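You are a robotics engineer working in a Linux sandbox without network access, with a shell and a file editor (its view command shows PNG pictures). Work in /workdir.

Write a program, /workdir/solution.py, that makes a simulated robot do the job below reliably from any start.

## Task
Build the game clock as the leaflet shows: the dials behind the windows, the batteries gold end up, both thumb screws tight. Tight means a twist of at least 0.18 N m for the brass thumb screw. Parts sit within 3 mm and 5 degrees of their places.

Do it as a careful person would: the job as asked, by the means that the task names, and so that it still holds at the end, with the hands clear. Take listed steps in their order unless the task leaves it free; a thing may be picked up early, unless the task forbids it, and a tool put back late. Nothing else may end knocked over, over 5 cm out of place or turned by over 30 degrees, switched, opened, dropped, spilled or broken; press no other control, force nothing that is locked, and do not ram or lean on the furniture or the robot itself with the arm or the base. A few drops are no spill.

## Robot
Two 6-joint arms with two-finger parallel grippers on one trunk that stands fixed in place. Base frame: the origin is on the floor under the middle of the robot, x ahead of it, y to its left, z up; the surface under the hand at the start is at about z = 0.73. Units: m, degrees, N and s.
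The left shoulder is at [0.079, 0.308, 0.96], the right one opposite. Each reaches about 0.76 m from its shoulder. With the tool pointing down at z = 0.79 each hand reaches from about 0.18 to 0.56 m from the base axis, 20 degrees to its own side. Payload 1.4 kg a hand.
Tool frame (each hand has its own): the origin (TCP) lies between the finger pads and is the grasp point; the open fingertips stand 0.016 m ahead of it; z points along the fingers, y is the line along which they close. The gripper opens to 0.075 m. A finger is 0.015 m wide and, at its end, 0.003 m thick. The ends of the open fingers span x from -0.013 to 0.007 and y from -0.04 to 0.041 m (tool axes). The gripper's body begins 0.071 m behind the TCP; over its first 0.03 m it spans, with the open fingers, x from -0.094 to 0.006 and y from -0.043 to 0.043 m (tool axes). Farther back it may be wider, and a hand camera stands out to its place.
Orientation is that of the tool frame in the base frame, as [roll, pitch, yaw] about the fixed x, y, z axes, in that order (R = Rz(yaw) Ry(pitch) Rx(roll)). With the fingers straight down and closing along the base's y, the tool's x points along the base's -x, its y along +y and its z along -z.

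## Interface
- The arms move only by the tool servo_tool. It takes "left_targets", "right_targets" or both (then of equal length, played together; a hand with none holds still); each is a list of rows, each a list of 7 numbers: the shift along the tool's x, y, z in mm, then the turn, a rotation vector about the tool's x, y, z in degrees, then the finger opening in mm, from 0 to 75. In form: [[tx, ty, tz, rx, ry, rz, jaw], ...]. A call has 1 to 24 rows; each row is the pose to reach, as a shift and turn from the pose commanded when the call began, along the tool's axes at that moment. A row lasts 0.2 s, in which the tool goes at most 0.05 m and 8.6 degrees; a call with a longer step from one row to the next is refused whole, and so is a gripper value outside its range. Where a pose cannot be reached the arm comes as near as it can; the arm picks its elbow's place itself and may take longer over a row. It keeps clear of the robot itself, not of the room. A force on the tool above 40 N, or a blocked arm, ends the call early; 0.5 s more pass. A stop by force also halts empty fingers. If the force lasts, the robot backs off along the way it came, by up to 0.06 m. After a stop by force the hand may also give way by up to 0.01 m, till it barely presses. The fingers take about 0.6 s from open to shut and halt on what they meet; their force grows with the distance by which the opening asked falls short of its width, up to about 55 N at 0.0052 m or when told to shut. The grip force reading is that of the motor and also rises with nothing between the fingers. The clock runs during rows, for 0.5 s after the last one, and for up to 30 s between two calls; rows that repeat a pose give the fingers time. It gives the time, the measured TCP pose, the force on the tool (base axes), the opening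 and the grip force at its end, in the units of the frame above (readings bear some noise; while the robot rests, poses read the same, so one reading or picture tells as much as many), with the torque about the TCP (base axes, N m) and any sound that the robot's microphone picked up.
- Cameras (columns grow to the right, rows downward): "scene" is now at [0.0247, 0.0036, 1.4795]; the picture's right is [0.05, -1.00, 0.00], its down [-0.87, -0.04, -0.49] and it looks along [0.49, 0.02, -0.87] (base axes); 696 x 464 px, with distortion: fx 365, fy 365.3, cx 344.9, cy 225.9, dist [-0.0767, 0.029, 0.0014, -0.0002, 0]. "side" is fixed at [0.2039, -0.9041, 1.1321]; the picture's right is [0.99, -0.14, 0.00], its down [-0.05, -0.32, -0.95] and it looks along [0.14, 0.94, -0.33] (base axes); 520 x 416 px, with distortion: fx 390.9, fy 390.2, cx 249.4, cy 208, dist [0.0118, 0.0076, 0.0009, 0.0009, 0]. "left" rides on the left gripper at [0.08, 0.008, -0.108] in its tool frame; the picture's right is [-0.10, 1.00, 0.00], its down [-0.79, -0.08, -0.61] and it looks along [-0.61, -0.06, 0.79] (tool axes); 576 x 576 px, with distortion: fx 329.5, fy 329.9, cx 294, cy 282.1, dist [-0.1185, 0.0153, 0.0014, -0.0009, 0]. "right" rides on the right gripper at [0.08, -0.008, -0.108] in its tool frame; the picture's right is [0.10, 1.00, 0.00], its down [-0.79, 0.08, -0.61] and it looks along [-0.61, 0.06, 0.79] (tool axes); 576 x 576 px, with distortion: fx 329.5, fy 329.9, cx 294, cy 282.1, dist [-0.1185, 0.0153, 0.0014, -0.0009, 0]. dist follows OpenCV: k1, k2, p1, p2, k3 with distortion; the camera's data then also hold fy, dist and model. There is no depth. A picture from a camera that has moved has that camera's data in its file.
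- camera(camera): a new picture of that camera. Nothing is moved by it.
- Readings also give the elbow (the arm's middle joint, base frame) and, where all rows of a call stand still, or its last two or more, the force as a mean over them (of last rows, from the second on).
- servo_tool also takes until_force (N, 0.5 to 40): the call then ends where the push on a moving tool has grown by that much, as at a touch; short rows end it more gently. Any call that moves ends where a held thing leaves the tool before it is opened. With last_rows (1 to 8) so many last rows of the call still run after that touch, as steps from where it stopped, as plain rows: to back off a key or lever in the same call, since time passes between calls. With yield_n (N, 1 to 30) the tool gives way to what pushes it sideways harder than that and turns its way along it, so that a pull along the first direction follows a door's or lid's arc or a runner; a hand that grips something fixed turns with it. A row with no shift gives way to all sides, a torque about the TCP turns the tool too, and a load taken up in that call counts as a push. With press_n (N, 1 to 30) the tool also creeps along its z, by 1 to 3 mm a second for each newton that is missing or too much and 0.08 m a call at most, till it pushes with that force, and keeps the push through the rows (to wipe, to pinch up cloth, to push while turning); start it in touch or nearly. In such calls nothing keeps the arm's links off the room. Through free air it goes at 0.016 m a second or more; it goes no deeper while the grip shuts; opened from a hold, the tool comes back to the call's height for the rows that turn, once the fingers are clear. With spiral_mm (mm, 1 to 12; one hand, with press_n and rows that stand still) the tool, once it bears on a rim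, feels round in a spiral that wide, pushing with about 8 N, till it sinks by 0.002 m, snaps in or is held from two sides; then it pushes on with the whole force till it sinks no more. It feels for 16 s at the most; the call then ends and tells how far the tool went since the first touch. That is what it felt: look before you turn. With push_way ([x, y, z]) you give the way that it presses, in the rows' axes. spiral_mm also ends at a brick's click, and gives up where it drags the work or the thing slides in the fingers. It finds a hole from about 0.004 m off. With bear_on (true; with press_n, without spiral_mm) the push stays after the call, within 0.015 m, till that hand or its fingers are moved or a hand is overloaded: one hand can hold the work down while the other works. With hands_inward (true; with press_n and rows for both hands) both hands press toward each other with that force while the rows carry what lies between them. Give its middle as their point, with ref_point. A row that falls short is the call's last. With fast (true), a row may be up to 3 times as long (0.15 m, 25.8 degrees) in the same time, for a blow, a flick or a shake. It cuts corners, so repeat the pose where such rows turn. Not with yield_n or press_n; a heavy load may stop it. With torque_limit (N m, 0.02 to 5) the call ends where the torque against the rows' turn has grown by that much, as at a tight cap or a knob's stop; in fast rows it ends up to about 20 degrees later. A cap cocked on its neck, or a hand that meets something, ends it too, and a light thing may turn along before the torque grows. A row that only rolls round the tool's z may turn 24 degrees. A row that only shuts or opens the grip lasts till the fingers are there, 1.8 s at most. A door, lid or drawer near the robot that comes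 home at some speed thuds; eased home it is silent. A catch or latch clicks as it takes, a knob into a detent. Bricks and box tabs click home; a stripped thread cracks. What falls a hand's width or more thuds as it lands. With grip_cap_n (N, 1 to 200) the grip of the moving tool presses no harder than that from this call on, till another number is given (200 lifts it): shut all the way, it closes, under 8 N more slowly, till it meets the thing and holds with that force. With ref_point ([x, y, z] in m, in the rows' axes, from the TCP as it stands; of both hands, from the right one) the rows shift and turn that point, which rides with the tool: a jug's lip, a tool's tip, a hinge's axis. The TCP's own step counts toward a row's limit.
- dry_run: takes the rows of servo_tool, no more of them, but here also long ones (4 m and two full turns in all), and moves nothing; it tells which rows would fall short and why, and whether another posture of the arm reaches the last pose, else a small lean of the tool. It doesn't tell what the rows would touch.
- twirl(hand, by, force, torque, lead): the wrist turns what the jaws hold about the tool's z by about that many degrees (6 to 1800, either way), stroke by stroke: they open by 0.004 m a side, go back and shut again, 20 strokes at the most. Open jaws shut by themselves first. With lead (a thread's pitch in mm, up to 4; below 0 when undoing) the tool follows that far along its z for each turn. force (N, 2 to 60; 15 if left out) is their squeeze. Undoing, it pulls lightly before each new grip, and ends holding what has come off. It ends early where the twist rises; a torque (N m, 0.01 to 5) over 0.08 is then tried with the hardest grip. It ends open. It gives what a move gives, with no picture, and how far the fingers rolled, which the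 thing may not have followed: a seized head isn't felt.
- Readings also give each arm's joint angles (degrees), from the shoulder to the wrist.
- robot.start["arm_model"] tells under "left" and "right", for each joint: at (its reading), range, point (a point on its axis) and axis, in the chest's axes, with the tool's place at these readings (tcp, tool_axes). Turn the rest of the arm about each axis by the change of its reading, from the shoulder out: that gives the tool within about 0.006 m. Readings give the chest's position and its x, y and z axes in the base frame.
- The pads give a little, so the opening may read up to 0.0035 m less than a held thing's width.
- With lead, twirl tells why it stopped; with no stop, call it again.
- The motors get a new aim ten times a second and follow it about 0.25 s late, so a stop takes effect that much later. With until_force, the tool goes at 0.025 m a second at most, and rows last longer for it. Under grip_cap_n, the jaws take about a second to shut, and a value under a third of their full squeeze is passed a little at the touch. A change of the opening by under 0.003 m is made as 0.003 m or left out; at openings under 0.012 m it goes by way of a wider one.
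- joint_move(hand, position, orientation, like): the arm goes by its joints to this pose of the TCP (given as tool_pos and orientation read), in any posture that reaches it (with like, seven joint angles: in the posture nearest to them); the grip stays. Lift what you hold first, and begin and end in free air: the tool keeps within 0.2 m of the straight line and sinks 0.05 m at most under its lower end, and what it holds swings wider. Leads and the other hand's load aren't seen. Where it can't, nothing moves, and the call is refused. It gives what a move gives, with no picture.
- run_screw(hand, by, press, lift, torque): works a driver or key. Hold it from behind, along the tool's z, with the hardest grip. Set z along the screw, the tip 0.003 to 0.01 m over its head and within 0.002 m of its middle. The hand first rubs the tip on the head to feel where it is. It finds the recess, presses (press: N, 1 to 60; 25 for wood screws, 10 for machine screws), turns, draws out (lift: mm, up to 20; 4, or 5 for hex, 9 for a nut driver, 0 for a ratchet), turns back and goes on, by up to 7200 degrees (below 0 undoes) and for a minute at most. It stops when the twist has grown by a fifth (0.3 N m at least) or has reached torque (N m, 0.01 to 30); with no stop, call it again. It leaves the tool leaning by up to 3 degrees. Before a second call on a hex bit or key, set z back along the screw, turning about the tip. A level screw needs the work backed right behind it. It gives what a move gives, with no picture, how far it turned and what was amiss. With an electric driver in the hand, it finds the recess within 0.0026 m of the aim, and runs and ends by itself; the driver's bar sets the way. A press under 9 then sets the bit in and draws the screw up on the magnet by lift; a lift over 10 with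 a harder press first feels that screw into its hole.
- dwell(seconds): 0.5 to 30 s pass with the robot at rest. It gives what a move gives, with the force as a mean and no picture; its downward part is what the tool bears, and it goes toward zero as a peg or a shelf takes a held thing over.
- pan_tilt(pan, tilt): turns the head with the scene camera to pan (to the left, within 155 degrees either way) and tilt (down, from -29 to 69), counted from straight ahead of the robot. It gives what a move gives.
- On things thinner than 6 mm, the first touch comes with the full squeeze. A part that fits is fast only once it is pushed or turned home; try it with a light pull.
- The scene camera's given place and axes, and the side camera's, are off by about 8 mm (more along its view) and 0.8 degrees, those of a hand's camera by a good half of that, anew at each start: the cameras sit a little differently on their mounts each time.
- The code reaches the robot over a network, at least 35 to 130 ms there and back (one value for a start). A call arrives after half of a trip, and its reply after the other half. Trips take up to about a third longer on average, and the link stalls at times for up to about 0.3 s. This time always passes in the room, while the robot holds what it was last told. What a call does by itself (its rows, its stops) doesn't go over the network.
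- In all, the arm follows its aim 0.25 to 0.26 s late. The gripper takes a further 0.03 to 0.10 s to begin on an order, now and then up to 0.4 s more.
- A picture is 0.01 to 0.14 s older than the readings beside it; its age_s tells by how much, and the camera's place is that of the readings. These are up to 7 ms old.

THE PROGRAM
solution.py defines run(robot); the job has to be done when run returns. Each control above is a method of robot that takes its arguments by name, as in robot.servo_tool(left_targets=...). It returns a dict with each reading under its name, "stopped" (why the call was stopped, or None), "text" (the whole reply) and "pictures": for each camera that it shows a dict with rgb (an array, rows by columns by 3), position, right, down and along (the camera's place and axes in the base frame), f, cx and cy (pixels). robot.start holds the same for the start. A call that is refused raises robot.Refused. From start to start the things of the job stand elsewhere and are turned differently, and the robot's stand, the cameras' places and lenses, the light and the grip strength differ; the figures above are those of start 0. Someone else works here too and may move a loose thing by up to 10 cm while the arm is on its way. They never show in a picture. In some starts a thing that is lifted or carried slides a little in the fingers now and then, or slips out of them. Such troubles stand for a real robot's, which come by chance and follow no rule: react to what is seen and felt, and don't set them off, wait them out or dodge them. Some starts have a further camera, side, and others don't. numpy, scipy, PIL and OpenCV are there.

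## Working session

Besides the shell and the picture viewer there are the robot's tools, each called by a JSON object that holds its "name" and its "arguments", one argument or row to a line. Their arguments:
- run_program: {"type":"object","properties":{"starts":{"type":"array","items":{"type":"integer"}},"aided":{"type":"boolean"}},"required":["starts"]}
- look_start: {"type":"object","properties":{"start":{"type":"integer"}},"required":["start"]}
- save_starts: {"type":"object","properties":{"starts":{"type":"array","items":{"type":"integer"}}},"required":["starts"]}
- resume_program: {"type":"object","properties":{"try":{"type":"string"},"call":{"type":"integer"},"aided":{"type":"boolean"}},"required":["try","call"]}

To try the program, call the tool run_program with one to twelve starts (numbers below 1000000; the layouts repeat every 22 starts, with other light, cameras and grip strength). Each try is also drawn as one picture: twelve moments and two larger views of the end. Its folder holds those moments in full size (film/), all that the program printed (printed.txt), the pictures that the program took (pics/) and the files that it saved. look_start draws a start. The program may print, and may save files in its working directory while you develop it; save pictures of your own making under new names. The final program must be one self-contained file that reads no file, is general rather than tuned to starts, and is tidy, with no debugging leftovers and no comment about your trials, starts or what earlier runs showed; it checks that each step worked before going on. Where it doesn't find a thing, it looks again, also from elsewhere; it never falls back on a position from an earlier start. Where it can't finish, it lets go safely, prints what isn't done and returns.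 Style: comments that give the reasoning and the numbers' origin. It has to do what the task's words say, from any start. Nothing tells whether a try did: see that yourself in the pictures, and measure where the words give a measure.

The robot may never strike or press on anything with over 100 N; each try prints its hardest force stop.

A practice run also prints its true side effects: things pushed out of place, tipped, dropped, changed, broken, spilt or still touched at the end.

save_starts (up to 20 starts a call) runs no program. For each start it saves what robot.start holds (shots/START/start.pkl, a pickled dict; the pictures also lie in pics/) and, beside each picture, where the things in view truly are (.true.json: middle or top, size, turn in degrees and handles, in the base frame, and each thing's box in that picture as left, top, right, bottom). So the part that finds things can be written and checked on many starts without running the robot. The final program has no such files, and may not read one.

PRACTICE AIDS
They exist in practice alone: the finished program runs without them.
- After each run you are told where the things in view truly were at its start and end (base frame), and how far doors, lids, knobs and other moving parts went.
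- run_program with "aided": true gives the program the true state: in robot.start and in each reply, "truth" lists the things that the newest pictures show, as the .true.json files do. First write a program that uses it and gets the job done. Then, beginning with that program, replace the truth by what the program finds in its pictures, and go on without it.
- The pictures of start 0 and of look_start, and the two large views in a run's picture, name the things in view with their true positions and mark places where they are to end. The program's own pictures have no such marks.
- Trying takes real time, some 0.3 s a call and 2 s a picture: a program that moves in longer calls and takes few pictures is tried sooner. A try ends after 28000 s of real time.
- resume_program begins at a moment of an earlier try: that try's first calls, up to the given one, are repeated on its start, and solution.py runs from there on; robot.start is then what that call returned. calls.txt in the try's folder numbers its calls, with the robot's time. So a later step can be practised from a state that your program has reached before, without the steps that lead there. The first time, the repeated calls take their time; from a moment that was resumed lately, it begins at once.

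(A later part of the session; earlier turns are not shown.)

```bash
cd /workdir && cat dev/runner.py && grep -n "" runs/036_start117/log.txt | tail -60 | cut -c1-200
```

```text
import os; os.environ['OMP_NUM_THREADS']='1'; os.environ['OPENBLAS_NUM_THREADS']='1'
import sys; sys.path.insert(0,'/workdir/dev')
from rig import *
def run(robot): whole(robot)
176:  miss [5.5, -0.0, 3.5, 0.1, 0.7, 0.1]
177:  miss [-3.8, 0.1, -1.7, -0.1, -0.4, -0.0]
178:  miss [-2.9, -0.5, -4.0, 0.3, -0.1, 0.1]
179:  miss [2.0, 0.7, 1.6, 0.0, 0.0, -0.0]
180:  width 22.3 of 23.8, 55 N
181:  hold True False case False [1.3, 0.3, 0.3, 0.6, -1.5, -0.0]
182:  hold True False case True [0.4, 0.1, -0.3, 0.3, -0.1, -0.0]
183:  hold True False case True [0.5, 0.1, -0.1, 0.0, -0.2, 0.0]
184:  peck 0 mouth 18.7 drop 0.0 [-1.3, -1.5, 12.1, -0.2, 0.3, 0.0]
185:  peck 1 mouth 18.7 drop 0.0 [-1.1, -1.1, -2.2, -0.3, 0.4, 0.0]
186:  hold True False case True [0.2, 0.0, -0.1, 0.0, -0.3, 0.0]
187:  depth [-2.0, -1.1, -2.3, -0.6, 0.7, 0.0]
188:  seated True False 3 [-0.1, 0.4, -2.0, -0.4, 0.0, 0.0]
189:== the white plunger (part 9) | call 384 look 99 t 683 cpu 124
190:white plunger right cost 0.0 16 tilt 0/0 skew 0 t 682.8
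191:  look 0 True False [0.9, -4.1, -0.0, -0.0, 0.0, 0.0]
192:  look 1 True False [0.8, -4.2, 0.0, -0.0, -0.0, 0.0]
193:  look 2 False False [0.8, -4.2, 0.0, -0.0, -0.0, -0.0]
194:Trouble: the white plunger is not where it was.
195:== the white plunger (part 9) | call 397 look 103 t 702 cpu 126
196:white plunger right cost 6.6 None tilt 30/46 skew 0 t 702.3
197:  look 1 True False [-12.3, -1.4, 7.1, 0.9, 0.0, 1.5]
198:Trouble: the white plunger lies otherwise than it seemed.
199:== the white plunger (part 9) | call 401 look 104 t 712 cpu 128
200:white plunger right cost 8.7 None tilt 50/50 skew 0 t 711.7
201:  look 0 True False [-11.7, 0.9, 14.0, -0.7, -0.0, -0.6]
202:Trouble: the white plunger lies otherwise than it seemed.
203:== the white plunger (part 9) | call 405 look 105 t 719 cpu 130
204:white plunger right cost 7.1 None tilt 25/36 skew 0 t 719.2
205:  look 0 True False [-19.1, 0.2, 6.9, -0.4, -0.2, -1.1]
206:Trouble: the white plunger lies otherwise than it seemed.
207:== the white plunger (part 9) | call 409 look 106 t 727 cpu 132
208:white plunger right cost 8.3 None tilt 42/40 skew 0 t 726.8
209:  look 0 True False [-12.0, -0.5, 10.2, 0.9, 0.3, 1.0]
210:Trouble: the white plunger lies otherwise than it seemed.
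211:== the white plunger (part 9) | call 413 look 107 t 734 cpu 134
212:white plunger right cost 11.7 None tilt 50/38 skew 0 t 733.9
213:  look 0 True False [0.0, 19.6, 0.7, -29.6, 0.0, -3.5]
214:Trouble: the white plunger lies otherwise than it seemed.
215:== the white plunger (part 9) | call 418 look 108 t 745 cpu 137
216:white plunger right cost 12.5 None tilt 43/43 skew 0 t 745.0
217:  look 0 True False [-1.6, 23.9, 9.8, 26.9, 0.0, 8.5]
218:Trouble: the white plunger lies otherwise than it seemed.
219:== the white plunger (part 9) | call 422 look 109 t 753 cpu 140
220:white plunger right cost 8.4 None tilt 42/40 skew 0 t 753.3
221:  look 0 True False [-23.3, -4.0, 20.8, 0.6, 0.1, 0.7]
222:Trouble: the white plunger lies otherwise than it seemed.
223:== the white plunger (part 9) | call 427 look 110 t 766 cpu 142
224:white plunger left cost 11.7 None tilt 50/38 skew 0 t 596.5
225:  look 1 False False [0.0, 0.0, 0.0, 0.0, 0.0, 0.0]
226:Trouble: the white plunger is not where it was.
227:== the white plunger (part 9) | call 439 look 112 t 796 cpu 148
228:Trouble: there is no way to bring the white plunger to its place.
229:== the white plunger (part 9) | call 447 look 114 t 816 cpu 150
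230:Trouble: there is no way to bring the white plunger to its place.
231:== the white plunger (part 9) | call 451 look 115 t 823 cpu 153
232:Trouble: there is no way to bring the white plunger to its place.
233:Giving up on the white plunger (part 9).
234:Not done: the white plunger is not in; the screw is not in; the screw is not in
235:== end | call 458 look 116 t 775 cpu 155
```

```bash
cd /workdir && cat src/75_planning.py
```

```text
# ------------------------------------------------------------------------------- planning
# Costs are sums of small numbers, 1 for a mild drawback; what can't be done costs infinity.

RISE = 0.04  # how far the hand comes straight down on a part, and lifts it
STROKE_GAP = 10 * MM  # how much wider than a screw's head the fingers go back round it
STOPOVER = 4  # the cost of putting a part down to grip it anew
# The upright hand round the head of a screw that stands in the case, every 15 degrees of roll.
TWIRLS = pose(about(Z, np.arange(24) * 15 * DEG) @ FLANGE[:3, :3], 0.137 * Z)
# The hand with its fingertips at the origin: leaning every way by up to 40 degrees, at every roll.
SHOVES = np.array([pose(about(Z, way) @ about(Y, lean) @ about(Z, roll) @ FLANGE[:3, :3]) @ pose(p=-16 * MM * Z)
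                   for way, lean, roll in grid(range(0, 360, 45), (0, 12, 26, 40), range(0, 360, 30)) * DEG])


def cheapest(costs):
    return np.unravel_index(np.argmin(costs), costs.shape)


class Move:
    """One carrying of a thing: the hand, its grip, and the thing's poses as they suit that grip.

    end: the number of the goal that it goes to, or None for a stopover.
    """

    def __init__(self, hand, grips, grip, start, goal, end):
        self.hand, self.grip, self.start, self.goal, self.end = hand, grip, start, goal, end
        self.tool, self.width = grips.tool[grip], grips.width[grip]
        self.approach, self.opening = grips.approach[grip], grips.opening[grip]


class Planner:
    """Chooses hands, grips and places. Its tables of costs run over (pose, hand, grip)."""

    def __init__(self, world, hands):
        self.world, self.hands = world, hands
        self.grips = {kind: Grips(kind) for kind in PINCHES}
        self.seats = seats(self.grips)

    def strain(self, tools, low=0, high=RISE):
        """The cost of each hand's posture (last axis) on the straight way up from tool poses."""
        ends = np.array([shifted(tools, np.multiply.outer(rise, Z)) for rise in (low, high)])
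        costs = []
        for hand in self.hands:
            q = solve(hand.arm.base, ends) - hand.arm.errors[0]
            spare = room(q).min(0)
            cost = 1.5 * np.clip(1 - spare / (20 * DEG), 0, 1) ** 2
            cost += np.clip(np.abs(q[0, ..., 4]) / (40 * DEG) - 1, 0, 2)
            costs.append(np.where(spare > 4 * DEG, cost, np.inf))
        # The wrist has to stay off the slab that the arms stand on.
        wrist = apply(ends[0], inv(FLANGE)[:3, 3])
        slab = np.where((wrist[..., 0] < 0.21) & (wrist[..., 2] < 0.96), np.inf, 0)
        return np.stack(costs, -1) + slab[..., None]

    def stances(self, tools, width, scene, low=0, high=RISE, cost=0, usable=workable):
        """The costs of tools (pose, grip) that are open so wide, among the things of a scene."""
        low, width, cost = (np.broadcast_to(a, tools.shape[:2]) for a in (low, width, cost))
        cost = cost + 3 * np.abs(tools[..., 2, 1])
        costs = np.full((*tools.shape[:2], 2), np.inf)
        some = usable(tools) & np.isfinite(cost)
        costs[some] = cost[some, None] + self.strain(tools[some], low[some], high)
        for hand, table in zip(self.hands, np.moveaxis(costs, -1, 0)):
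            for share in (0, 0.5, 1):
                some = np.isfinite(table)
                if some.any():
                    rise = low[some] + share * (high - low[some])
                    q = hand.arm.angles(shifted(tools[some], np.outer(rise, Z)))
                    clear = hand.clearance(q, width[some], scene=scene, cap=0.012, alone=True)
                    table[some] += np.where(clear > 3 * MM, 0.7 * (1 - clear / 0.012) ** 2, np.inf)
        return np.swapaxes(costs, 1, 2)

    def picks(self, thing, T, ghosts=(), gone=()):
        """The poses that are like T, and the costs of the grips on a thing that lies so.

        ghosts: (shape, pose) of what will be there by then. gone: things that will not.
        """
        world, grips, poses = self.world, self.grips[thing.kind], alike(thing.kind, T)
        tools = poses[:, None] @ grips.approach
        # A grip that has failed twice is given up, if the thing can be shoved instead.
        tried = sum(norm((tools - failure) * (1, 1, 1, 10)).sum(-1) < 0.8 for failure in thing.failures)
        cost = np.where((tried > 1) & (thing.kind not in ("case", "pane")), np.inf, 3.0 * tried)
        inside = [(t.shape, T @ t.local) for t in world.children(thing)]
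        costs = self.stances(tools, grips.opening, world.obstacles(thing, *gone) + inside + list(ghosts), cost=cost)
        if thing.kind == "pane" and thing.parent:
            # The holder needs room to turn with the pane.
            v, g = np.nonzero(np.isfinite(costs).any(1) & (grips.opening > grips.width + WIDE + MM))
            turned = tools[v, g] @ inv(poses[v] @ grips.tool[g]) @ thing.parent.pose()
            points = self.outline("pane holder", turned)
            scene = world.obstacles(thing.parent, *gone) + list(ghosts)
            tight = nearest(points, np.zeros(points.shape[1]), scene, 0.01) < 3 * MM
            costs[v[tight], :, g[tight]] += 20
        return poses, costs

    def holding(self, thing):
        """The same for a thing that is in a hand: only the grip that it has is possible."""
        grips = self.grips[thing.kind]
        off = gap(inv(thing.local), grips.tool)
        costs = np.full((1, 2, len(off)), np.inf)
        costs[0, self.world.arms.index(thing.parent),
              np.argmin(norm(off[:, :3]) + 0.05 * norm(off[:, 3:]) + 1e-4 * grips.cost)] = 0
        return thing.pose()[None], costs

    def puts(self, thing, seat, T):
        """The same for a seat, with the case at pose T."""
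        grips, poses = self.grips[seat.kind], T @ seat.poses
        scene = self.world.obstacles(self.world.case, thing)
        costs = self.stances(poses[:, None] @ grips.tool, grips.width + NARROW, scene,
                             seat.drop, seat.over, seat.cost)
        for move in seat.failures:
            costs[:, self.hands.index(move.hand), move.grip] += 0.7
            costs[move.end, self.hands.index(move.hand)] += 0.7
        return poses, costs

    def places(self, yaws):
        """Poses on a 2 cm grid on the table, where it is known and within reach."""
        ground, every = self.world.ground, np.s_[::2, ::2]
        fine = (ground.inside > 0.02) & (ground.apart > 0) & (ground.reach < 0.56) & (ground.reach > 0.18)
        spots = pose(p=ground.points.reshape(*ground.SIZE, 3)[every][fine[every]])
        return (spots[:, None] @ pose(about(Z, np.arange(yaws) * 2 * np.pi / yaws))).reshape(-1, 4, 4)

    def outline(self, kind, poses):
        """Points about 10 mm apart along the edges of the box round a kind, and along its floor."""
        shape = SHAPES[kind]
        ticks = [np.linspace(a, b, int((b - a) / 0.012) + 2) for a, b in zip(shape.low, shape.high)]
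        edges = [grid(*[t if j == k else t[[0, -1]] for j, t in enumerate(ticks)]) for k in range(3)]
        return apply(poses, np.vstack(edges + [grid(ticks[0], shape.middle[1:2], shape.low[2:])]))

    def elbow_room(self, kind, poses, scene, cap):
        """How far a kind at these poses stays from other things, the unknown and the table's edge."""
        ground, points = self.world.ground, self.outline(kind, poses)
        known = np.minimum(ground.at(ground.inside, points) + 0.01, ground.at(ground.apart, points) + 0.02)
        return np.minimum(known.min(1), nearest(points, np.zeros(points.shape[1]), scene, cap))

    def stopovers(self, thing, scene):
        """Poses on the table in which a thing could be left: the poses, rough costs of the
        grips there, and a fee for each."""
        kind, grips, found = thing.kind, self.grips[thing.kind], []
        for n, rest in enumerate(RESTING[kind]):
            upright = kind in ROUND and abs(rest[2, 2]) > 0.99
            places = self.world.rng.permutation(self.places(1 if upright else 12))[:1500]
            free = self.elbow_room(kind, places @ rest, scene, 0.05)
            order = np.argsort(-free, kind="stable")[:120 if n else 400]
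            order = order[free[order] > 0.015]
            tools = alike(kind, rest)[:, None] @ grips.tool
            some = workable(tools)
            widths = np.broadcast_to(grips.opening, some.shape)[some]
            some[some] = (apply(tools[some], hand_points(widths))[..., 2] - HAND_RADII).min(1) > 0
            costs = np.full((len(grips.tool), len(order), 2), np.inf)
            np.minimum.at(costs, np.nonzero(some)[1], self.strain(places[order] @ tools[some][:, None]))
            found.append((places[order] @ rest, np.moveaxis(costs, 0, -1),
                          STOPOVER + (n > 0) + 30 * (0.05 - free[order])))
        return map(np.concatenate, zip(*found))

    def plan(self, thing, goals, puts, ghosts=(), aside=False):
        """The cost of bringing a thing to one of the goals, and the next Move on that way.

        aside: that move has to be to a stopover, clear of the ghosts (things still to come).
        """
        grips = self.grips[thing.kind]
        starts, picks = self.holding(thing) if thing.root() else self.picks(thing, thing.pose())
        take, onward = picks.min(0) + grips.cost, puts.min(0)

        def move(goals, puts, final):
            end, h, g = cheapest(take + puts)
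            return Move(self.hands[h], grips, g, starts[picks[:, h, g].argmin()], goals[end], end if final else None)

        best = np.inf if aside else (take + onward).min(), move(goals, puts, True)
        # The pane could not be taken up again from the table.
        if best[0] < STOPOVER + 2 or thing.kind == "pane" and not aside:
            return best
        poses, rough, fees = self.stopovers(thing, self.world.obstacles(thing) + list(ghosts))
        if not len(poses):
            return best
        # What the rest of the way costs with each grip, and from each stopover.
        for _ in range(3):
            rest = fees + (rough + grips.cost + onward).min((1, 2))
            onward = np.minimum(onward, (rough + rest[:, None, None]).min(0))
        total = (take + rough).min((1, 2)) + rest
        for i in np.argsort(total)[:12]:
            if total[i] < best[0] - 0.5:
                stops, there = self.picks(thing, poses[i], ghosts)
                cost = (take + there).min() + fees[i] + (there + grips.cost + onward).min()
                if cost < best[0]:
                    best = cost, move(stops, there, False)
        return best

    def topple(self, thing):
        """The like for a rocker on its side, which no grip can lay flat. It is let go leaning
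        50 degrees, and falls by itself from 33 degrees on."""
        grips, scene = self.grips["rocker"], self.world.obstacles(thing)
        starts, picks = self.holding(thing) if thing.root() else self.picks(thing, thing.pose())
        take = picks.min(0) + grips.cost
        places = self.world.rng.permutation(self.places(12))[:1500]
        places = places[np.argsort(-self.elbow_room("rocker", places, scene, 0.06), kind="stable")[:60]]
        goals = np.concatenate([alike("rocker", T @ shifted(resting("rocker", (40, 0)), 4 * MM * Z)) for T in places])
        costs = take + self.stances(goals[:, None] @ grips.tool, grips.width + NARROW, scene, 3 * MM,
                                    cost=take.min(0), usable=lambda tools: tools[..., 2, 2] < -0.5)
        end, h, g = cheapest(costs)
        return costs.min(), Move(self.hands[h], grips, g, starts[picks[:, h, g].argmin()], goals[end], None)

    def stuck(self, thing, gone=()):
        """Whether a part lies so that no grip can get at it. The pane can't be helped then."""
        return not (thing.root() or thing.kind == "pane" or
                    np.isfinite(self.picks(thing, thing.pose(), gone=gone)[1]).any())

    def shove(self, thing, gone=()):
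        """How shut fingertips best push a stuck part out into the open, by 3, 6 or 9 cm: the
        hand and the tool's first and last pose. None if there is no way."""
        T, middle, scene = thing.pose(), thing.middle(), self.world.obstacles(thing)
        body, best = apply(T, thing.shape.body), (np.inf, None)
        for way in about(Z, np.arange(24) * 15 * DEG) @ X:
            # The tips come down 12 mm behind the part, to 4.5 mm above what it lies on.
            tip = np.r_[middle[:2], body[:, 2].min() + 4.5 * MM] + way * ((body - middle) @ way).min()
            tools = shifted(SHOVES, (tip + np.outer(np.arange(-12, 90, 10) * MM, way))[:, None])
            costs = self.stances(tools[:1], 0, self.world.obstacles(), cost=2 + 2 * SHOVES[:, 2, 2])[0]
            path = shifted(T, np.outer(np.arange(10) * 0.01, way))
            free = self.elbow_room(thing.kind, path, scene, 0.03)
            for n in (3, 6, 9):
                if costs.min() > best[0] or np.isinf(costs.min()) or free[:n + 1].min() < min(free[0], 5 * MM) - 2 * MM:
                    break
                there = self.stances(tools[n - 1:n + 2], 0, scene, cost=np.where(np.isinf(costs.min(0)), np.inf, 0))
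                costs = np.maximum(costs, there.max(0))
                take = (self.picks(thing, path[n], gone=gone)[1] + self.grips[thing.kind].cost).min()
                total = costs.min() + min(take, 10) + 100 * (0.03 - free[n]) + 0.1 * n
                if total < best[0]:
                    h, g = cheapest(costs)
                    best = total, (self.hands[h], tools[0, g], tools[n + 1, g])
        return best[1]

    def twirls(self, sites, seat):
        """The cost of turning a screw with the case at these sites, as (site, roll, hand); the
        wrist needs 30 degrees to either side of that roll."""
        costs = self.strain(sites[:, None] @ pose(p=seat.local[:3, 3] * (1, 1, 0)) @ TWIRLS, -0.01, 0.03)
        return np.max([np.roll(costs, k, 1) for k in range(-2, 3)], 0)

    def stroke(self, screw):
        """The best way to turn a screw that stands in the case: the hand, its grip, and the
        screw's poses (in the case) from the beginning of a stroke to its end."""
        grips, case = self.grips["screw"], self.world.case
        poses = pose(about(Z, -np.arange(24) * 15 * DEG), screw.local[:3, 3])
        costs = self.stances(case.pose() @ poses[:, None] @ grips.tool, grips.width + STROKE_GAP,
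                             self.world.obstacles(screw), -3 * MM, 0.025, 3 * grips.cost)
        costs += (angle_between(grips.tool[:, :3, 2], -Z) / (20 * DEG)) ** 2
        # From 30 to 150 degrees a stroke; short strokes take long.
        lengths = range(3, 12)
        runs = np.array([np.mean([np.roll(costs, -k, 0) for k in range(n)], 0) + 10 / (n - 1) for n in lengths])
        n, first, h, g = cheapest(runs)
        if not np.isfinite(runs.min()):
            raise Trouble("no hand can get at a screw to turn it", case)
        return self.hands[h], grips.tool[g], np.roll(poses, -first, 0)[:lengths[n]]

    def site(self, case, todo, loose):
        """Where the case is best put for the seats still to do, of which the first must be
        possible there. Returns that pose and the loose parts in the way; None if it stays."""
        world, ground = self.world, self.world.ground
        sites = np.concatenate([case.pose()[None], self.places(24)])
        cost = sum(np.minimum(self.twirls(sites, seat).min((1, 2)), 12) for seat in self.seats[-2:])
        order = np.r_[0, 1 + np.argsort(cost[1:] + world.rng.uniform(0, 6, len(sites) - 1))[:4000]]
        sites, cost = sites[order], cost[order]
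        fixed = world.obstacles(case, *[t for t in loose if t.kind != "pane"])
        fee = np.where(self.elbow_room("case", sites, fixed, 0.02) > 0.012, 2.0, np.inf)
        points = self.outline("case", sites)
        cost += 20 * np.maximum(0.1 - ground.at(ground.free, points).min(1), 0)
        # A part close beside the case is hard to get at, and one closer still has to go first.
        apart = np.array([nearest(points, np.zeros(points.shape[1]), [(t.shape, t.pose())], 0.15) for t in loose])
        fee += np.where(apart < 0.02, STOPOVER + 1, np.maximum(1.5 - 25 * apart, 0)).sum(0)
        fee[0] = 0
        order = np.r_[0, 1 + np.argsort((cost + fee)[1:] + world.rng.uniform(0, 4, len(sites) - 1))[:250]]
        sites, cost, apart = sites[order], (cost + fee)[order], apart[:, order]

        order = [seat.kind for seat in todo]

        def take(thing, ghosts=(), gone=()):
            return (self.picks(thing, thing.pose(), ghosts, gone)[1].min(0) + self.grips[thing.kind].cost).T

        def in_turn(thing, ghosts=()):
            """The costs of a part's grips once the parts before it are gone."""
            before = [t for t in loose if t.kind in order[:order.index(thing.kind)]]
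            return take(thing, ghosts, [case] + before)

        def way(there, takes, detour, g=slice(None)):
            return np.minimum((there + takes[g]).min((-1, -2)), there.min((-1, -2)) + takes.min() + detour)

        def effort(takes, sites=slice(None)):
            total = 0
            for n, (seat, g, there) in enumerate(works):
                ways = [way(there[sites], takes[t], np.inf if t.kind == "pane" else STOPOVER + 3, g)
                        for t in takes if t.kind == seat.kind]
                # What can't be done here takes another move of the case, but not once that is shut.
                total += np.minimum(np.mean(ways or [0], 0), 1000 if not n else 14 if seat in self.seats[:7] else 40)
            return total

        works = []
        for seat in todo:
            some = np.arange(len(seat.poses)) % (1 + (seat.kind in ROUND)) == 0
            v, g = np.nonzero(np.isfinite(seat.cost) & some[:, None])
            tools = sites[:, None] @ seat.poses[v] @ self.grips[seat.kind].tool[g]
            works.append((seat, g, self.strain(tools, seat.drop[v, g], seat.over) + seat.cost[v, g, None]))
        takes = {thing: in_turn(thing) for thing in loose if thing.kind in order}
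        cost[1:] += way(self.strain(sites[1:, None] @ self.grips["case"].tool), take(case), STOPOVER + 3)
        # The best few are checked with the case standing there, in the way of the fingers.
        best, hopes = (np.inf, 0, []), cost + effort(takes)
        for i in np.argsort(hopes)[:10]:
            if hopes[i] >= best[0]:
                break
            near = {t: d[i] for t, d in zip(loose, apart) if d[i] < 0.15 and t in takes}
            # The case may come to stand 8 mm nearer to a part than planned.
            ghosts = {t: shifted(sites[i], 8 * MM * bool(i) * unit((t.middle() - sites[i, :3, 3]) * (1, 1, 0)))
                      for t in near}
            barred = {t: in_turn(t, [(case.shape, ghosts[t])]) for t in near}
            blockers = [t for t in near if i and (near[t] < 0.02 or barred[t].min() > take(t).min() + STOPOVER + 1)]
            total = cost[i] + effort(takes | {t: barred[t] for t in near if t not in blockers}, i)
            total += sum(take(t).min() + (STOPOVER + 1) * (near[t] >= 0.02) for t in blockers)
            if total < best[0]:
                best = total, i, blockers
        self.dev = best[0], hopes.min(), hopes[0]  # DEV
        return (sites[best[1]], best[2]) if best[1] else None
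```

```bash
cd /workdir && sed -n 1,175p src/80_handling.py
```

```text
# ------------------------------------------------------------------------------- handling

# Weights in N, from how far the arm sags under them.
WEIGHTS = {"case": 7.0, "top": 1.0, "movement": 0.6, "pane": 0.5}


class Carry:
    """Carries out one Move: takes the thing up, and sets it down or into its seat."""

    def __init__(self, world, move, thing):
        self.world, self.move, self.thing, self.hand, self.arm = world, move, thing, move.hand, move.hand.arm

    def pads(self):
        return self.arm.tool() @ pose(p=PAD * Z)

    def shown(self, thing):
        return thing in self.world.things and thing.seen == self.world.pictures

    def grip(self, rise=0.0):
        return shifted(like(self.thing.kind, self.thing.pose(), self.move.start) @ self.move.approach, rise * Z)

    def approach(self):
        """Comes down on the thing in stages. Each picture shows whether it is still there, and
        the nearer ones where it is to a fraction of a millimetre."""
        hand, thing = self.hand, self.thing
        hand.grip(self.move.opening)
        planned, sightings = self.grip(), []
        for stage in range(3):
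            if stage == 0:
                high = hand.raised(self.arm.angles(self.grip(RISE)), 0.07)
                if hand.clearance(high[None])[0] < 0.01:
                    continue
                hand.travel(high)
            elif stage == 1:
                hand.travel(self.arm.angles(self.grip(RISE)))
            else:
                hand.glide(self.grip(0.012))
            belief, blocked = thing.belief, stage == 2 and self.arm.tool()[2, 3] > self.grip(0.018)[2, 3]
            hand.look()
            if blocked:
                raise Trouble(f"something is in the way above the {thing.kind}", thing)
            # The pane hardly shows edge on, but its holder does.
            sightings.append(stage > 0 and (self.shown(thing) or self.shown(thing.parent)))
            change = gap(planned, self.grip())
            say("  look", stage, self.shown(thing), thing.hidden, change)  # DEV
            if thing not in self.world.things or thing.belief < belief:
                raise Trouble(f"the {thing.kind} is not where it was", thing)
            if norm(change[:3]) > 8 * MM or norm(change[3:]) > 8 * DEG:
                raise Trouble(f"the {thing.kind} lies otherwise than it seemed")
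        if not any(sightings) and thing not in self.world.excused:
            raise Trouble(f"the {thing.kind} can't be made out from above it", thing)

    def pick(self):
        world, hand, thing, move = self.world, self.hand, self.thing, self.move
        self.approach()
        # The joints stick, so the hand lands a millimetre or two off; by much more if it meets
        # something. Across the fingers there is the most room for that.
        bias = np.zeros(6)
        for tolerance in (1.8 * MM, 2.2 * MM, 2.6 * MM, 3.2 * MM):
            hand.glide(self.grip() @ nudge(bias), 3 * MM, free=False)
            miss = gap(self.grip(), self.arm.tool())
            say("  miss", miss)  # DEV
            if norm(miss[:3] * (1, 0.6, 1)) < tolerance:
                break
            hand.glide(self.grip(0.012))
            bias[:3] -= 0.6 * np.clip(miss[:3], -3 * MM, 3 * MM)
        else:
            raise Trouble(f"the hand does not get down to the {thing.kind}", thing)
        hand.grip(0)
        say("  width %.1f of %.1f, %.0f N" % (self.arm.width / MM, move.width / MM, hand.reply[self.arm.name + "_grip_force"]))  # DEV
        # The pads give by up to 3.5 mm.
        if not max(move.width - 4 * MM, move.width / 3) < self.arm.width < move.width + 2.5 * MM:
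            hand.grip(move.opening)
            world.unsettle(thing, spread((3, 3, 0.1), (0.1, 0.1, 5)))
            raise Trouble(f"the fingers did not close on the {thing.kind} as they should", thing)
        # The pads centre the thing and turn it flat to them; along them it stays as it was.
        pads, ideal = self.pads(), self.arm.tool() @ inv(move.tool)
        stood = like(thing.kind, thing.pose(), move.start)
        off = gap(pads, stood @ move.approach @ inv(move.tool) @ inv(ideal) @ pads) * (1, 0, 1, 0, 1, 0)
        held = pads @ nudge(off) @ inv(pads) @ ideal
        if thing.kind == "pane":
            world.sought.discard("pane")
            world.reset(thing.parent, held @ inv(stood) @ thing.parent.pose(), spread((3, 3, 0.2), (0.2, 0.2, 3)))
        world.reset(thing, held, spread((1, 0.3, 1), (0.7, 1.5, 0.7)), self.arm, pads)
        thing.play = world.doubt(thing, spread((3, 0.1, 3), (0.3, 7, 0.3)), pads)
        hand.span, hand.balks, thing.belief = self.arm.width, 0, 4
        self.weigh(sum(WEIGHTS.get(t.kind, 0.2) for t in [thing] + world.children(thing)))
        hand.glide(shifted(self.arm.tool(), RISE * Z), 4 * MM)
        self.check_hold()

    def weigh(self, load):
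        """The links bend unseen under a load, by about 0.4 degrees under the case."""
        self.world.moved(self.arm, abs(load - self.hand.load) * 8 * DEG)
        self.hand.load = load

    def check_hold(self):
        """Looks at the thing in the fingers, where it may have slid. Tells whether it showed."""
        if self.hand.lost_hold():
            raise Trouble(f"the {self.thing.kind} slipped out of the fingers")
        self.world.unsettle(self.thing, spread((0.4, 0.03, 0.4), (0.05, 0.5, 0.05)), self.pads())
        before = self.thing.local  # DEV
        self.hand.look()
        say("  hold", self.shown(self.thing), self.thing.hidden, "case", self.shown(self.world.case), gap(before, self.thing.local))  # DEV
        return self.shown(self.thing)

    def aim(self, T):
        """The tool's pose that brings the thing to pose T."""
        return T @ inv(like(self.thing.kind, self.thing.local, inv(self.move.tool)))

    def let_go(self, parent, rise):
        hand = self.hand
        self.weigh(0)
        self.world.attach(self.thing, parent)
        hand.grip(self.move.width + NARROW)
        # A finger that lies under the thing has to be drawn out lengthwise.
        tool = self.arm.tool()
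        away = shifted(tool, rise * (Z if workable(tool) else -tool[:3, 2]))
        try:
            hand.glide(away, 4 * MM, free=False)
        except Stopped:
            # The robot also stops where a finger that still brushed the thing comes off it.
            hand.glide(away, 4 * MM, free=False)

    def put(self):
        """Sets the thing down on the table, and opens only when the table bears it."""
        world, hand, thing, goal = self.world, self.hand, self.thing, self.move.goal
        hand.travel(self.arm.angles(self.aim(shifted(goal, RISE * Z))))
        self.check_hold()
        others = world.obstacles()
        if nearest(apply(goal, thing.shape.body)[None], np.zeros(len(thing.shape.body)), others, 0.01)[0] < 2 * MM:
            raise Trouble(f"the place for the {thing.kind} is no longer free")
        hand.glide(self.aim(shifted(goal, 0.01 * Z)))
        hand.glide(self.aim(shifted(goal, -3 * MM * Z)), 2 * MM, free=False)
        if hand.load > 1:
            self.weigh(0)
            hand.glide(self.aim(shifted(goal, -3 * MM * Z)), free=False)
        say("  down", gap(self.aim(goal), self.arm.tool()))  # DEV
        if thing.pose()[2, 3] > goal[2, 3] + 7 * MM:
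            raise Trouble(f"something is under the {thing.kind}")
        self.let_go(None, RISE)
        world.reset(thing, goal, spread((3, 3, 0.2), (0.3, 0.3, 4)))
        thing.failures.clear()
        if not workable(self.arm.tool()) or thing.belief < 3 and thing is not world.case:
            world.forget(thing)
        hand.look()
        say("  put", self.shown(thing), gap(goal, thing.pose()))  # DEV

    def insert(self, seat):
        """Puts the thing into its seat, and lets go once it is in."""
        world, hand, thing, case = self.world, self.hand, self.thing, self.world.case
        local, drop = seat.poses[self.move.end], seat.drop[self.move.end, self.move.grip]

        def aim(height, aside=np.zeros(3)):
            return self.aim(case.pose() @ shifted(local @ pose(about(Z, aside[2])), (*aside[:2], height)))

        found, planned = case.seen >= world.pictures - 1, aim(0)
        for stage in range(2):
            if stage:
                hand.glide(aim(seat.mouth + 5 * MM))
            else:
                hand.travel(self.arm.angles(aim(seat.over + 8 * MM * (seat.kind != "pane"))))
            belief = case.belief
            self.check_hold()
            found = self.shown(case) or not stage and self.peek(aim(seat.over + 0.015)) or found
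            # A poor fit in plain view is a warning; if it comes back, it is the light's doing.
            misfits = not self.shown(case) and not case.hidden
            if case.belief < belief or stage and (misfits or not found) and case not in world.excused:
                raise Trouble("the case is not where it was", case)
            change = gap(planned, aim(0))
            if norm(change[:3]) > 15 * MM or norm(change[3:]) > 8 * DEG:
                raise Trouble(f"the case has moved, or the {thing.kind} in the fingers")
            if not stage and norm(seat.misfit(case, thing)[:2]) > 3 * MM:
                hand.travel(self.arm.angles(aim(seat.over)))
        if thing.belief < 3:
            hand.balks += 1
```

```bash
cd /workdir && cat src/70_grips.py; grep -n "plunger" src/35_parts.py
```

```text
# ------------------------------------------------------------------------ grips and seats

# Where each kind may be pinched: a point on it (mm), the line of closing, the width there (mm)
# and what speaks against that place. The later ones serve when a part has fallen over.
ROUGH = 5  # such a pinch is only good for fetching a part from a tight corner or from far out
PINCHES = {
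    "case": [((0, 0, 86), X, 12, 0)] + [((0, y, z), Y, 6, z - 96) for y in (-33, 33) for z in (97, 99.5)],
    "pane": [((x, 0, 79), Y, 3, abs(x) / 100) for x in (-74, -40, 0, 40, 74)],
    "movement": [((0, 10, 70.5), X, 13.8, 0), ((0, 10, 70.5), Y, 9.8, 0.3), ((0, 0, 54), Y, 29.6, 1),
                 ((-22, 0, 54), Y, 29.6, 1), ((22, 0, 54), Y, 29.6, 1), ((0, 0, 32), X, 64, 2)],
    "battery": [((0, 0, 44), Y, 13.6, 0), ((0, 0, 25), Y, 13.6, 1)],
    "rocker": [((x, 0, z), line, width, abs(x) / 60) for x in (-36, -18, 18, 36)
               for z, line, width in ((5, Y, 12.2), (4, Z, 8))],
    "top": [((0, 0, 19), Y, 13, 0), ((0, 0, 19), X, 34, 0.3)] + both(lambda s: [((s * 43, 0, 20.5), X, 16.2, ROUGH)]),
    "black plunger": [((0, 0, 34), Y, 23.8, 0), ((0, -10, 32.7), Z, 11.5, ROUGH)],
    "white plunger": [((0, 0, 34), Y, 23.8, 0), ((0, -10, 32.7), Z, 11.5, ROUGH)],
    "screw": [((0, 0, 26), Y, 23.6, 0), ((0, -12, 26), Z, 10, ROUGH)],
}
PAD = 12 * MM  # the point of the tool's z, 4 mm behind the fingertips, that goes to a pinch
WIDE, NARROW = 16 * MM, 7 * MM  # how much wider than the part the fingers come and leave


class Grips:
    """All grips of a kind: the tool's pose on the part, the width, and a cost; and the pose and
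    the opening with which the tool comes to it.

    The pane often stands too far out for fingers that are square to it. Fingers that come
    askew turn it, with its light holder, as they shut; 30 degrees would be out of place.
    """

    def __init__(self, kind):
        rows = []
        skews = np.array([0, -11, 11, -22, 22] if kind == "pane" else [0]) * DEG
        for point, line, width, cost in PINCHES[kind]:
            point, width = np.array(point) * MM, width * MM
            # A round part looks the same from the other side, so one side will do for it.
            for y in (line,) if kind in ROUND and line is Y else (line, -line):
                z = -Z if line is not Z else Y
                for tilt, back, skew in grid(np.arange(-18, 18) * 10 * DEG, np.array([0, 2.5]) * MM, skews):
                    T = pose(np.c_[np.cross(y, z), y, z] @ about(Y, tilt)) @ pose(p=-(PAD + back) * Z)
                    rows.append((shifted(T, point), width, cost + back / (5 * MM) + abs(skew) / (7 * DEG),
                                 pose(about(Z, skew), point) @ T, width + WIDE + 0.04 * abs(skew)))
        tool, width, cost, approach, opening = map(np.array, zip(*rows))
        free = np.min([nearest(apply(T, hand_points(w)), HAND_RADII, [(SHAPES[kind], np.eye(4))], 2 * MM)
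                       for T, w in ((tool, width + NARROW), (approach, opening))], 0) > MM
        if kind in ROUND:
            # The camera, which sits about here in the tool, should see how it leans in the fingers.
            cost += 1.5 * (angle_between(tool[:, :3, :3] @ (0.08, 0, -0.12), Z) < END_ON)
        self.tool, self.width, self.cost, self.approach, self.opening = (
            a[free] for a in (tool, width, cost, approach, opening))


def workable(tools):
    """Grips that can come and go straight up: closing about level, fingers not level."""
    return (np.abs(tools[..., 2, 1]) < 0.48) & (tools[..., 2, 2] < -0.3)


class Seat:
    """A part's place in the case, and heights of its foot on the way there (mm): inside, where
    it can only slide on down; mouth, where it meets the tight opening; over, clear of all."""

    def __init__(self, kind, x, y, z, inside, mouth, over):
        self.kind, self.local, self.thing = kind, pose(p=np.array([x, y, z]) * MM), None
        self.inside, self.mouth, self.over = ((height - z) * MM for height in (inside, mouth, over))
        self.poses = alike(kind, self.local)
        self.drop = self.cost = None
        self.failures = []  # the moves to it that went wrong
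        self.twist = 0.0  # of a screw, as measured (N m)

    def misfit(self, case, thing):
        """How far a thing is from this seat: shift and turn in the case's axes."""
        return gap(self.local, like(self.kind, inv(case.pose()) @ thing.pose(), self.local))

    def holds(self, case, thing):
        """Whether a thing is seen to sit here. Pictures are good to about 3 mm, and a thing that
        is held up stands too high or leans. Little shows of one that sits deep."""
        off = self.misfit(case, thing) / max(self.mouth / 0.025, 1)
        return thing.belief > 0 and norm(off[:2]) < 5 * MM and off[2] < 4 * MM and norm(off[3:]) < 5 * DEG

    def fill(self, world, thing):
        """Takes a thing as sitting here, until a picture shows it otherwise."""
        world.reset(thing, world.case.pose() @ self.local, spread((0.5, 0.5, 1), 0.7), world.case)
        thing.play, thing.belief, self.thing = world.doubt(thing, spread((3, 3, 5), 5)), 2, thing

    def prepare(self, grips, scene):
        """How far above the seat each grip has to let go, so that the fingers clear the scene."""
        tools = self.poses[:, None] @ grips.tool
        widths = np.broadcast_to(grips.width + NARROW, tools.shape[:2])
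        self.drop = np.full(tools.shape[:2], np.inf)
        left = workable(tools) & (np.abs(tools[..., 2, 1]) < 0.01) & (grips.cost < ROUGH)
        for drop in np.linspace(0, self.inside, int(self.inside / (3 * MM)) + 2):
            points = apply(shifted(tools[left], drop * Z), hand_points(widths[left]))
            free = nearest(points, HAND_RADII, scene, 3 * MM) > 2 * MM
            self.drop[left] = np.where(free, drop, np.inf)
            left[left] = ~free
        self.cost = self.drop / 0.03 + (angle_between(tools[..., :3, 2], -Z) / (45 * DEG)) ** 2


def seats(grips):
    """The leaflet's steps 2 to 6. Seen from the windows, -x is on the left."""
    steps = [Seat("pane", 0, -28, 12, 50, 104, 112),
             *both(lambda s: [Seat("movement", s * 43, -10, 16, 40, 74, 112)]),
             Seat("rocker", 0, 0, 92, 97.5, 102, 112),
             *both(lambda s: [Seat("battery", s * 43, 19.3, 46, 67, 74, 112)]),
             Seat("top", 0, 0, 98, 101, 104, 116),
             Seat("black plunger", -43, 0, 100, 108, 118.7, 134),
             Seat("white plunger", 43, 0, 100, 108, 118.7, 134),
             *both(lambda s: [Seat("screw", s * 95, 0, 101.5, 105, 110.4, 122)])]
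    for i, seat in enumerate(steps):
        seat.prepare(grips[seat.kind], [(SHAPES["case"], np.eye(4))] + [(SHAPES[s.kind], s.local) for s in steps[:i]])
    return steps
9:def plunger(colour):
47:    "black plunger": plunger("dark"),
48:    "white plunger": plunger("white"),
57:ROUND = ("battery", "black plunger", "white plunger", "screw")
64:         "white": ("white plunger",), "dark": ("black plunger",)}
66:# How things can lie: turned about their x and y by so many degrees. A screw or a plunger on
70:        "black plunger": ((0, 0), (90, 0), (74, 0), (180, 0)), "white plunger": ((0, 0), (90, 0), (74, 0), (180, 0)),
95:    """The pose of a screw or plunger with its head in the same place, and its stem the other way."""
```

```bash
cd /workdir && ls runs/036_start117 | head -40; for d in runs/03[0-6]_*; do if [ -f $d/log.txt ]; then echo "$d: $(grep -c Trouble $d/log.txt) troubles; $(grep -E 'Not done|clock is built' $d/log.txt | cut -c1-60); $(grep -E 'dropped' $d/log.txt | tr '\n' ' ') $(grep -E 'plunger (is not where|lies oth)' $d/log.txt | wc -l)"; fi; done
```

```text
c115.pkl
c142.pkl
c166.pkl
c205.pkl
c234.pkl
c262.pkl
c287.pkl
c321.pkl
c352.pkl
c384.pkl
c397.pkl
c401.pkl
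c405.pkl
c409.pkl
c413.pkl
c418.pkl
c422.pkl
c427.pkl
c439.pkl
c447.pkl
c451.pkl
c458.pkl
c67.pkl
c91.pkl
calls.txt
film
film.png
log.txt
pics
printed.txt
rec.pkl
solution.py
runs/031_start0: 16 troubles; Not done: the screw is not in; a screw is not tight; The top was dropped.  0
runs/031_start1: 4 troubles; The clock is built; its screws took 0.26 and 0.29 N m.;  0
runs/031_start10: 12 troubles; Not done: the screw is not in;  0
runs/031_start4: 12 troubles; Not done: the movement is not in; the movement is not in; th;  0
runs/032_start11: 14 troubles; Not done: the top is not in; the black plunger is not in; th; The top was dropped.  0
runs/032_start12: 13 troubles; Not done: the top is not in; the black plunger is not in; th;  0
runs/032_start13: 4 troubles; The clock is built; its screws took 0.31 and 0.27 N m.;  0
runs/032_start14: 12 troubles; Not done: the battery is not in; the top is not in; the blac;  0
runs/032_start15: 4 troubles; The clock is built; its screws took 0.26 and 0.25 N m.; The screw was dropped.  0
runs/032_start2: 0 troubles; The clock is built; its screws took 0.26 and 0.28 N m.;  0
runs/032_start3: 20 troubles; Not done: the screw is not in; a screw is not tight;  0
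runs/032_start5: 13 troubles; Not done: the top is not in; the black plunger is not in; th;  0
runs/032_start6: 12 troubles; Not done: the movement is not in; the movement is not in; th;  0
runs/032_start7: 4 troubles; The clock is built; its screws took 0.33 and 0.31 N m.;  1
runs/032_start8: 15 troubles; Not done: the screw is not in; a screw is not tight;  0
runs/032_start9: 12 troubles; Not done: the pane is not in; the movement is not in; the mo; The case was dropped. The case was dropped.  0
runs/033_start11: 4 troubles; The clock is built; its screws took 0.29 and 0.26 N m.; The movement was dropped. The screw was dropped.  0
runs/033_start12: 18 troubles; Not done: the screw is not in; a screw is not tight;  0
runs/033_start14: 15 troubles; Not done: the screw is not in; a screw is not tight;  1
runs/033_start16: 12 troubles; Not done: the movement is not in; the movement is not in; th;  0
runs/033_start17: 15 troubles; Not done: the movement is not in; the rocker is not in; the ; The case was dropped. The movement was dropped.  0
runs/033_start18: 12 troubles; Not done: the screw is not in; a screw is not tight;  0
runs/033_start19: 12 troubles; Not done: the pane is not in; the movement is not in; the mo;  0
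runs/033_start20: 10 troubles; Not done: the pane is not in; the movement is not in; the mo;  0
runs/033_start21: 13 troubles; Not done: the screw is not in; a screw is not tight;  0
runs/033_start3: 12 troubles; Not done: the movement is not in; the rocker is not in; the ;  0
runs/033_start6: 3 troubles; The clock is built; its screws took 0.29 and 0.30 N m.;  0
runs/033_start9: 5 troubles; The clock is built; its screws took 0.30 and 0.28 N m.; The screw was dropped.  0
runs/035_start1: 1 troubles; The clock is built; its screws took 0.26 and 0.28 N m.;  0
runs/035_start10: 1 troubles; The clock is built; its screws took 0.29 and 0.26 N m.;  0
runs/035_start12: 12 troubles; Not done: the white plunger is not in; the screw is not in; ;  1
runs/035_start14: 14 troubles; Not done: the screw is not in; a screw is not tight;  0
runs/035_start16: 1 troubles; The clock is built; its screws took 0.32 and 0.27 N m.;  0
runs/035_start17: 0 troubles; The clock is built; its screws took 0.28 and 0.26 N m.;  0
runs/035_start18: 13 troubles; Not done: a screw is not tight;  0
runs/035_start20: 2 troubles; The clock is built; its screws took 0.27 and 0.26 N m.;  0
runs/035_start21: 0 troubles; The clock is built; its screws took 0.28 and 0.30 N m.;  0
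runs/035_start3: 4 troubles; The clock is built; its screws took 0.27 and 0.26 N m.;  0
runs/035_start5: 3 troubles; ;  0
runs/035_start8: 2 troubles; The clock is built; its screws took 0.32 and 0.29 N m.;  0
runs/036_start110: 2 troubles; The clock is built; its screws took 0.33 and 0.27 N m.;  0
runs/036_start112: 0 troubles; The clock is built; its screws took 0.29 and 0.26 N m.;  0
runs/036_start114: 5 troubles; The clock is built; its screws took 0.29 and 0.30 N m.;  0
runs/036_start115: 19 troubles; Not done: the top is not in; the black plunger is not in; th;  0
runs/036_start116: 1 troubles; The clock is built; its screws took 0.28 and 0.31 N m.;  0
runs/036_start117: 14 troubles; Not done: the white plunger is not in; the screw is not in; ;  9
runs/036_start119: 5 troubles; The clock is built; its screws took 0.30 and 0.28 N m.;  0
runs/036_start121: 2 troubles; The clock is built; its screws took 0.30 and 0.31 N m.;  0
runs/036_start122: 1 troubles; The clock is built; its screws took 0.26 and 0.26 N m.;  0
runs/036_start123: 0 troubles; The clock is built; its screws took 0.28 and 0.32 N m.;  0
runs/036_start124: 1 troubles; The clock is built; its screws took 0.26 and 0.29 N m.;  0
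runs/036_start128: 0 troubles; The clock is built; its screws took 0.30 and 0.27 N m.;  0
```

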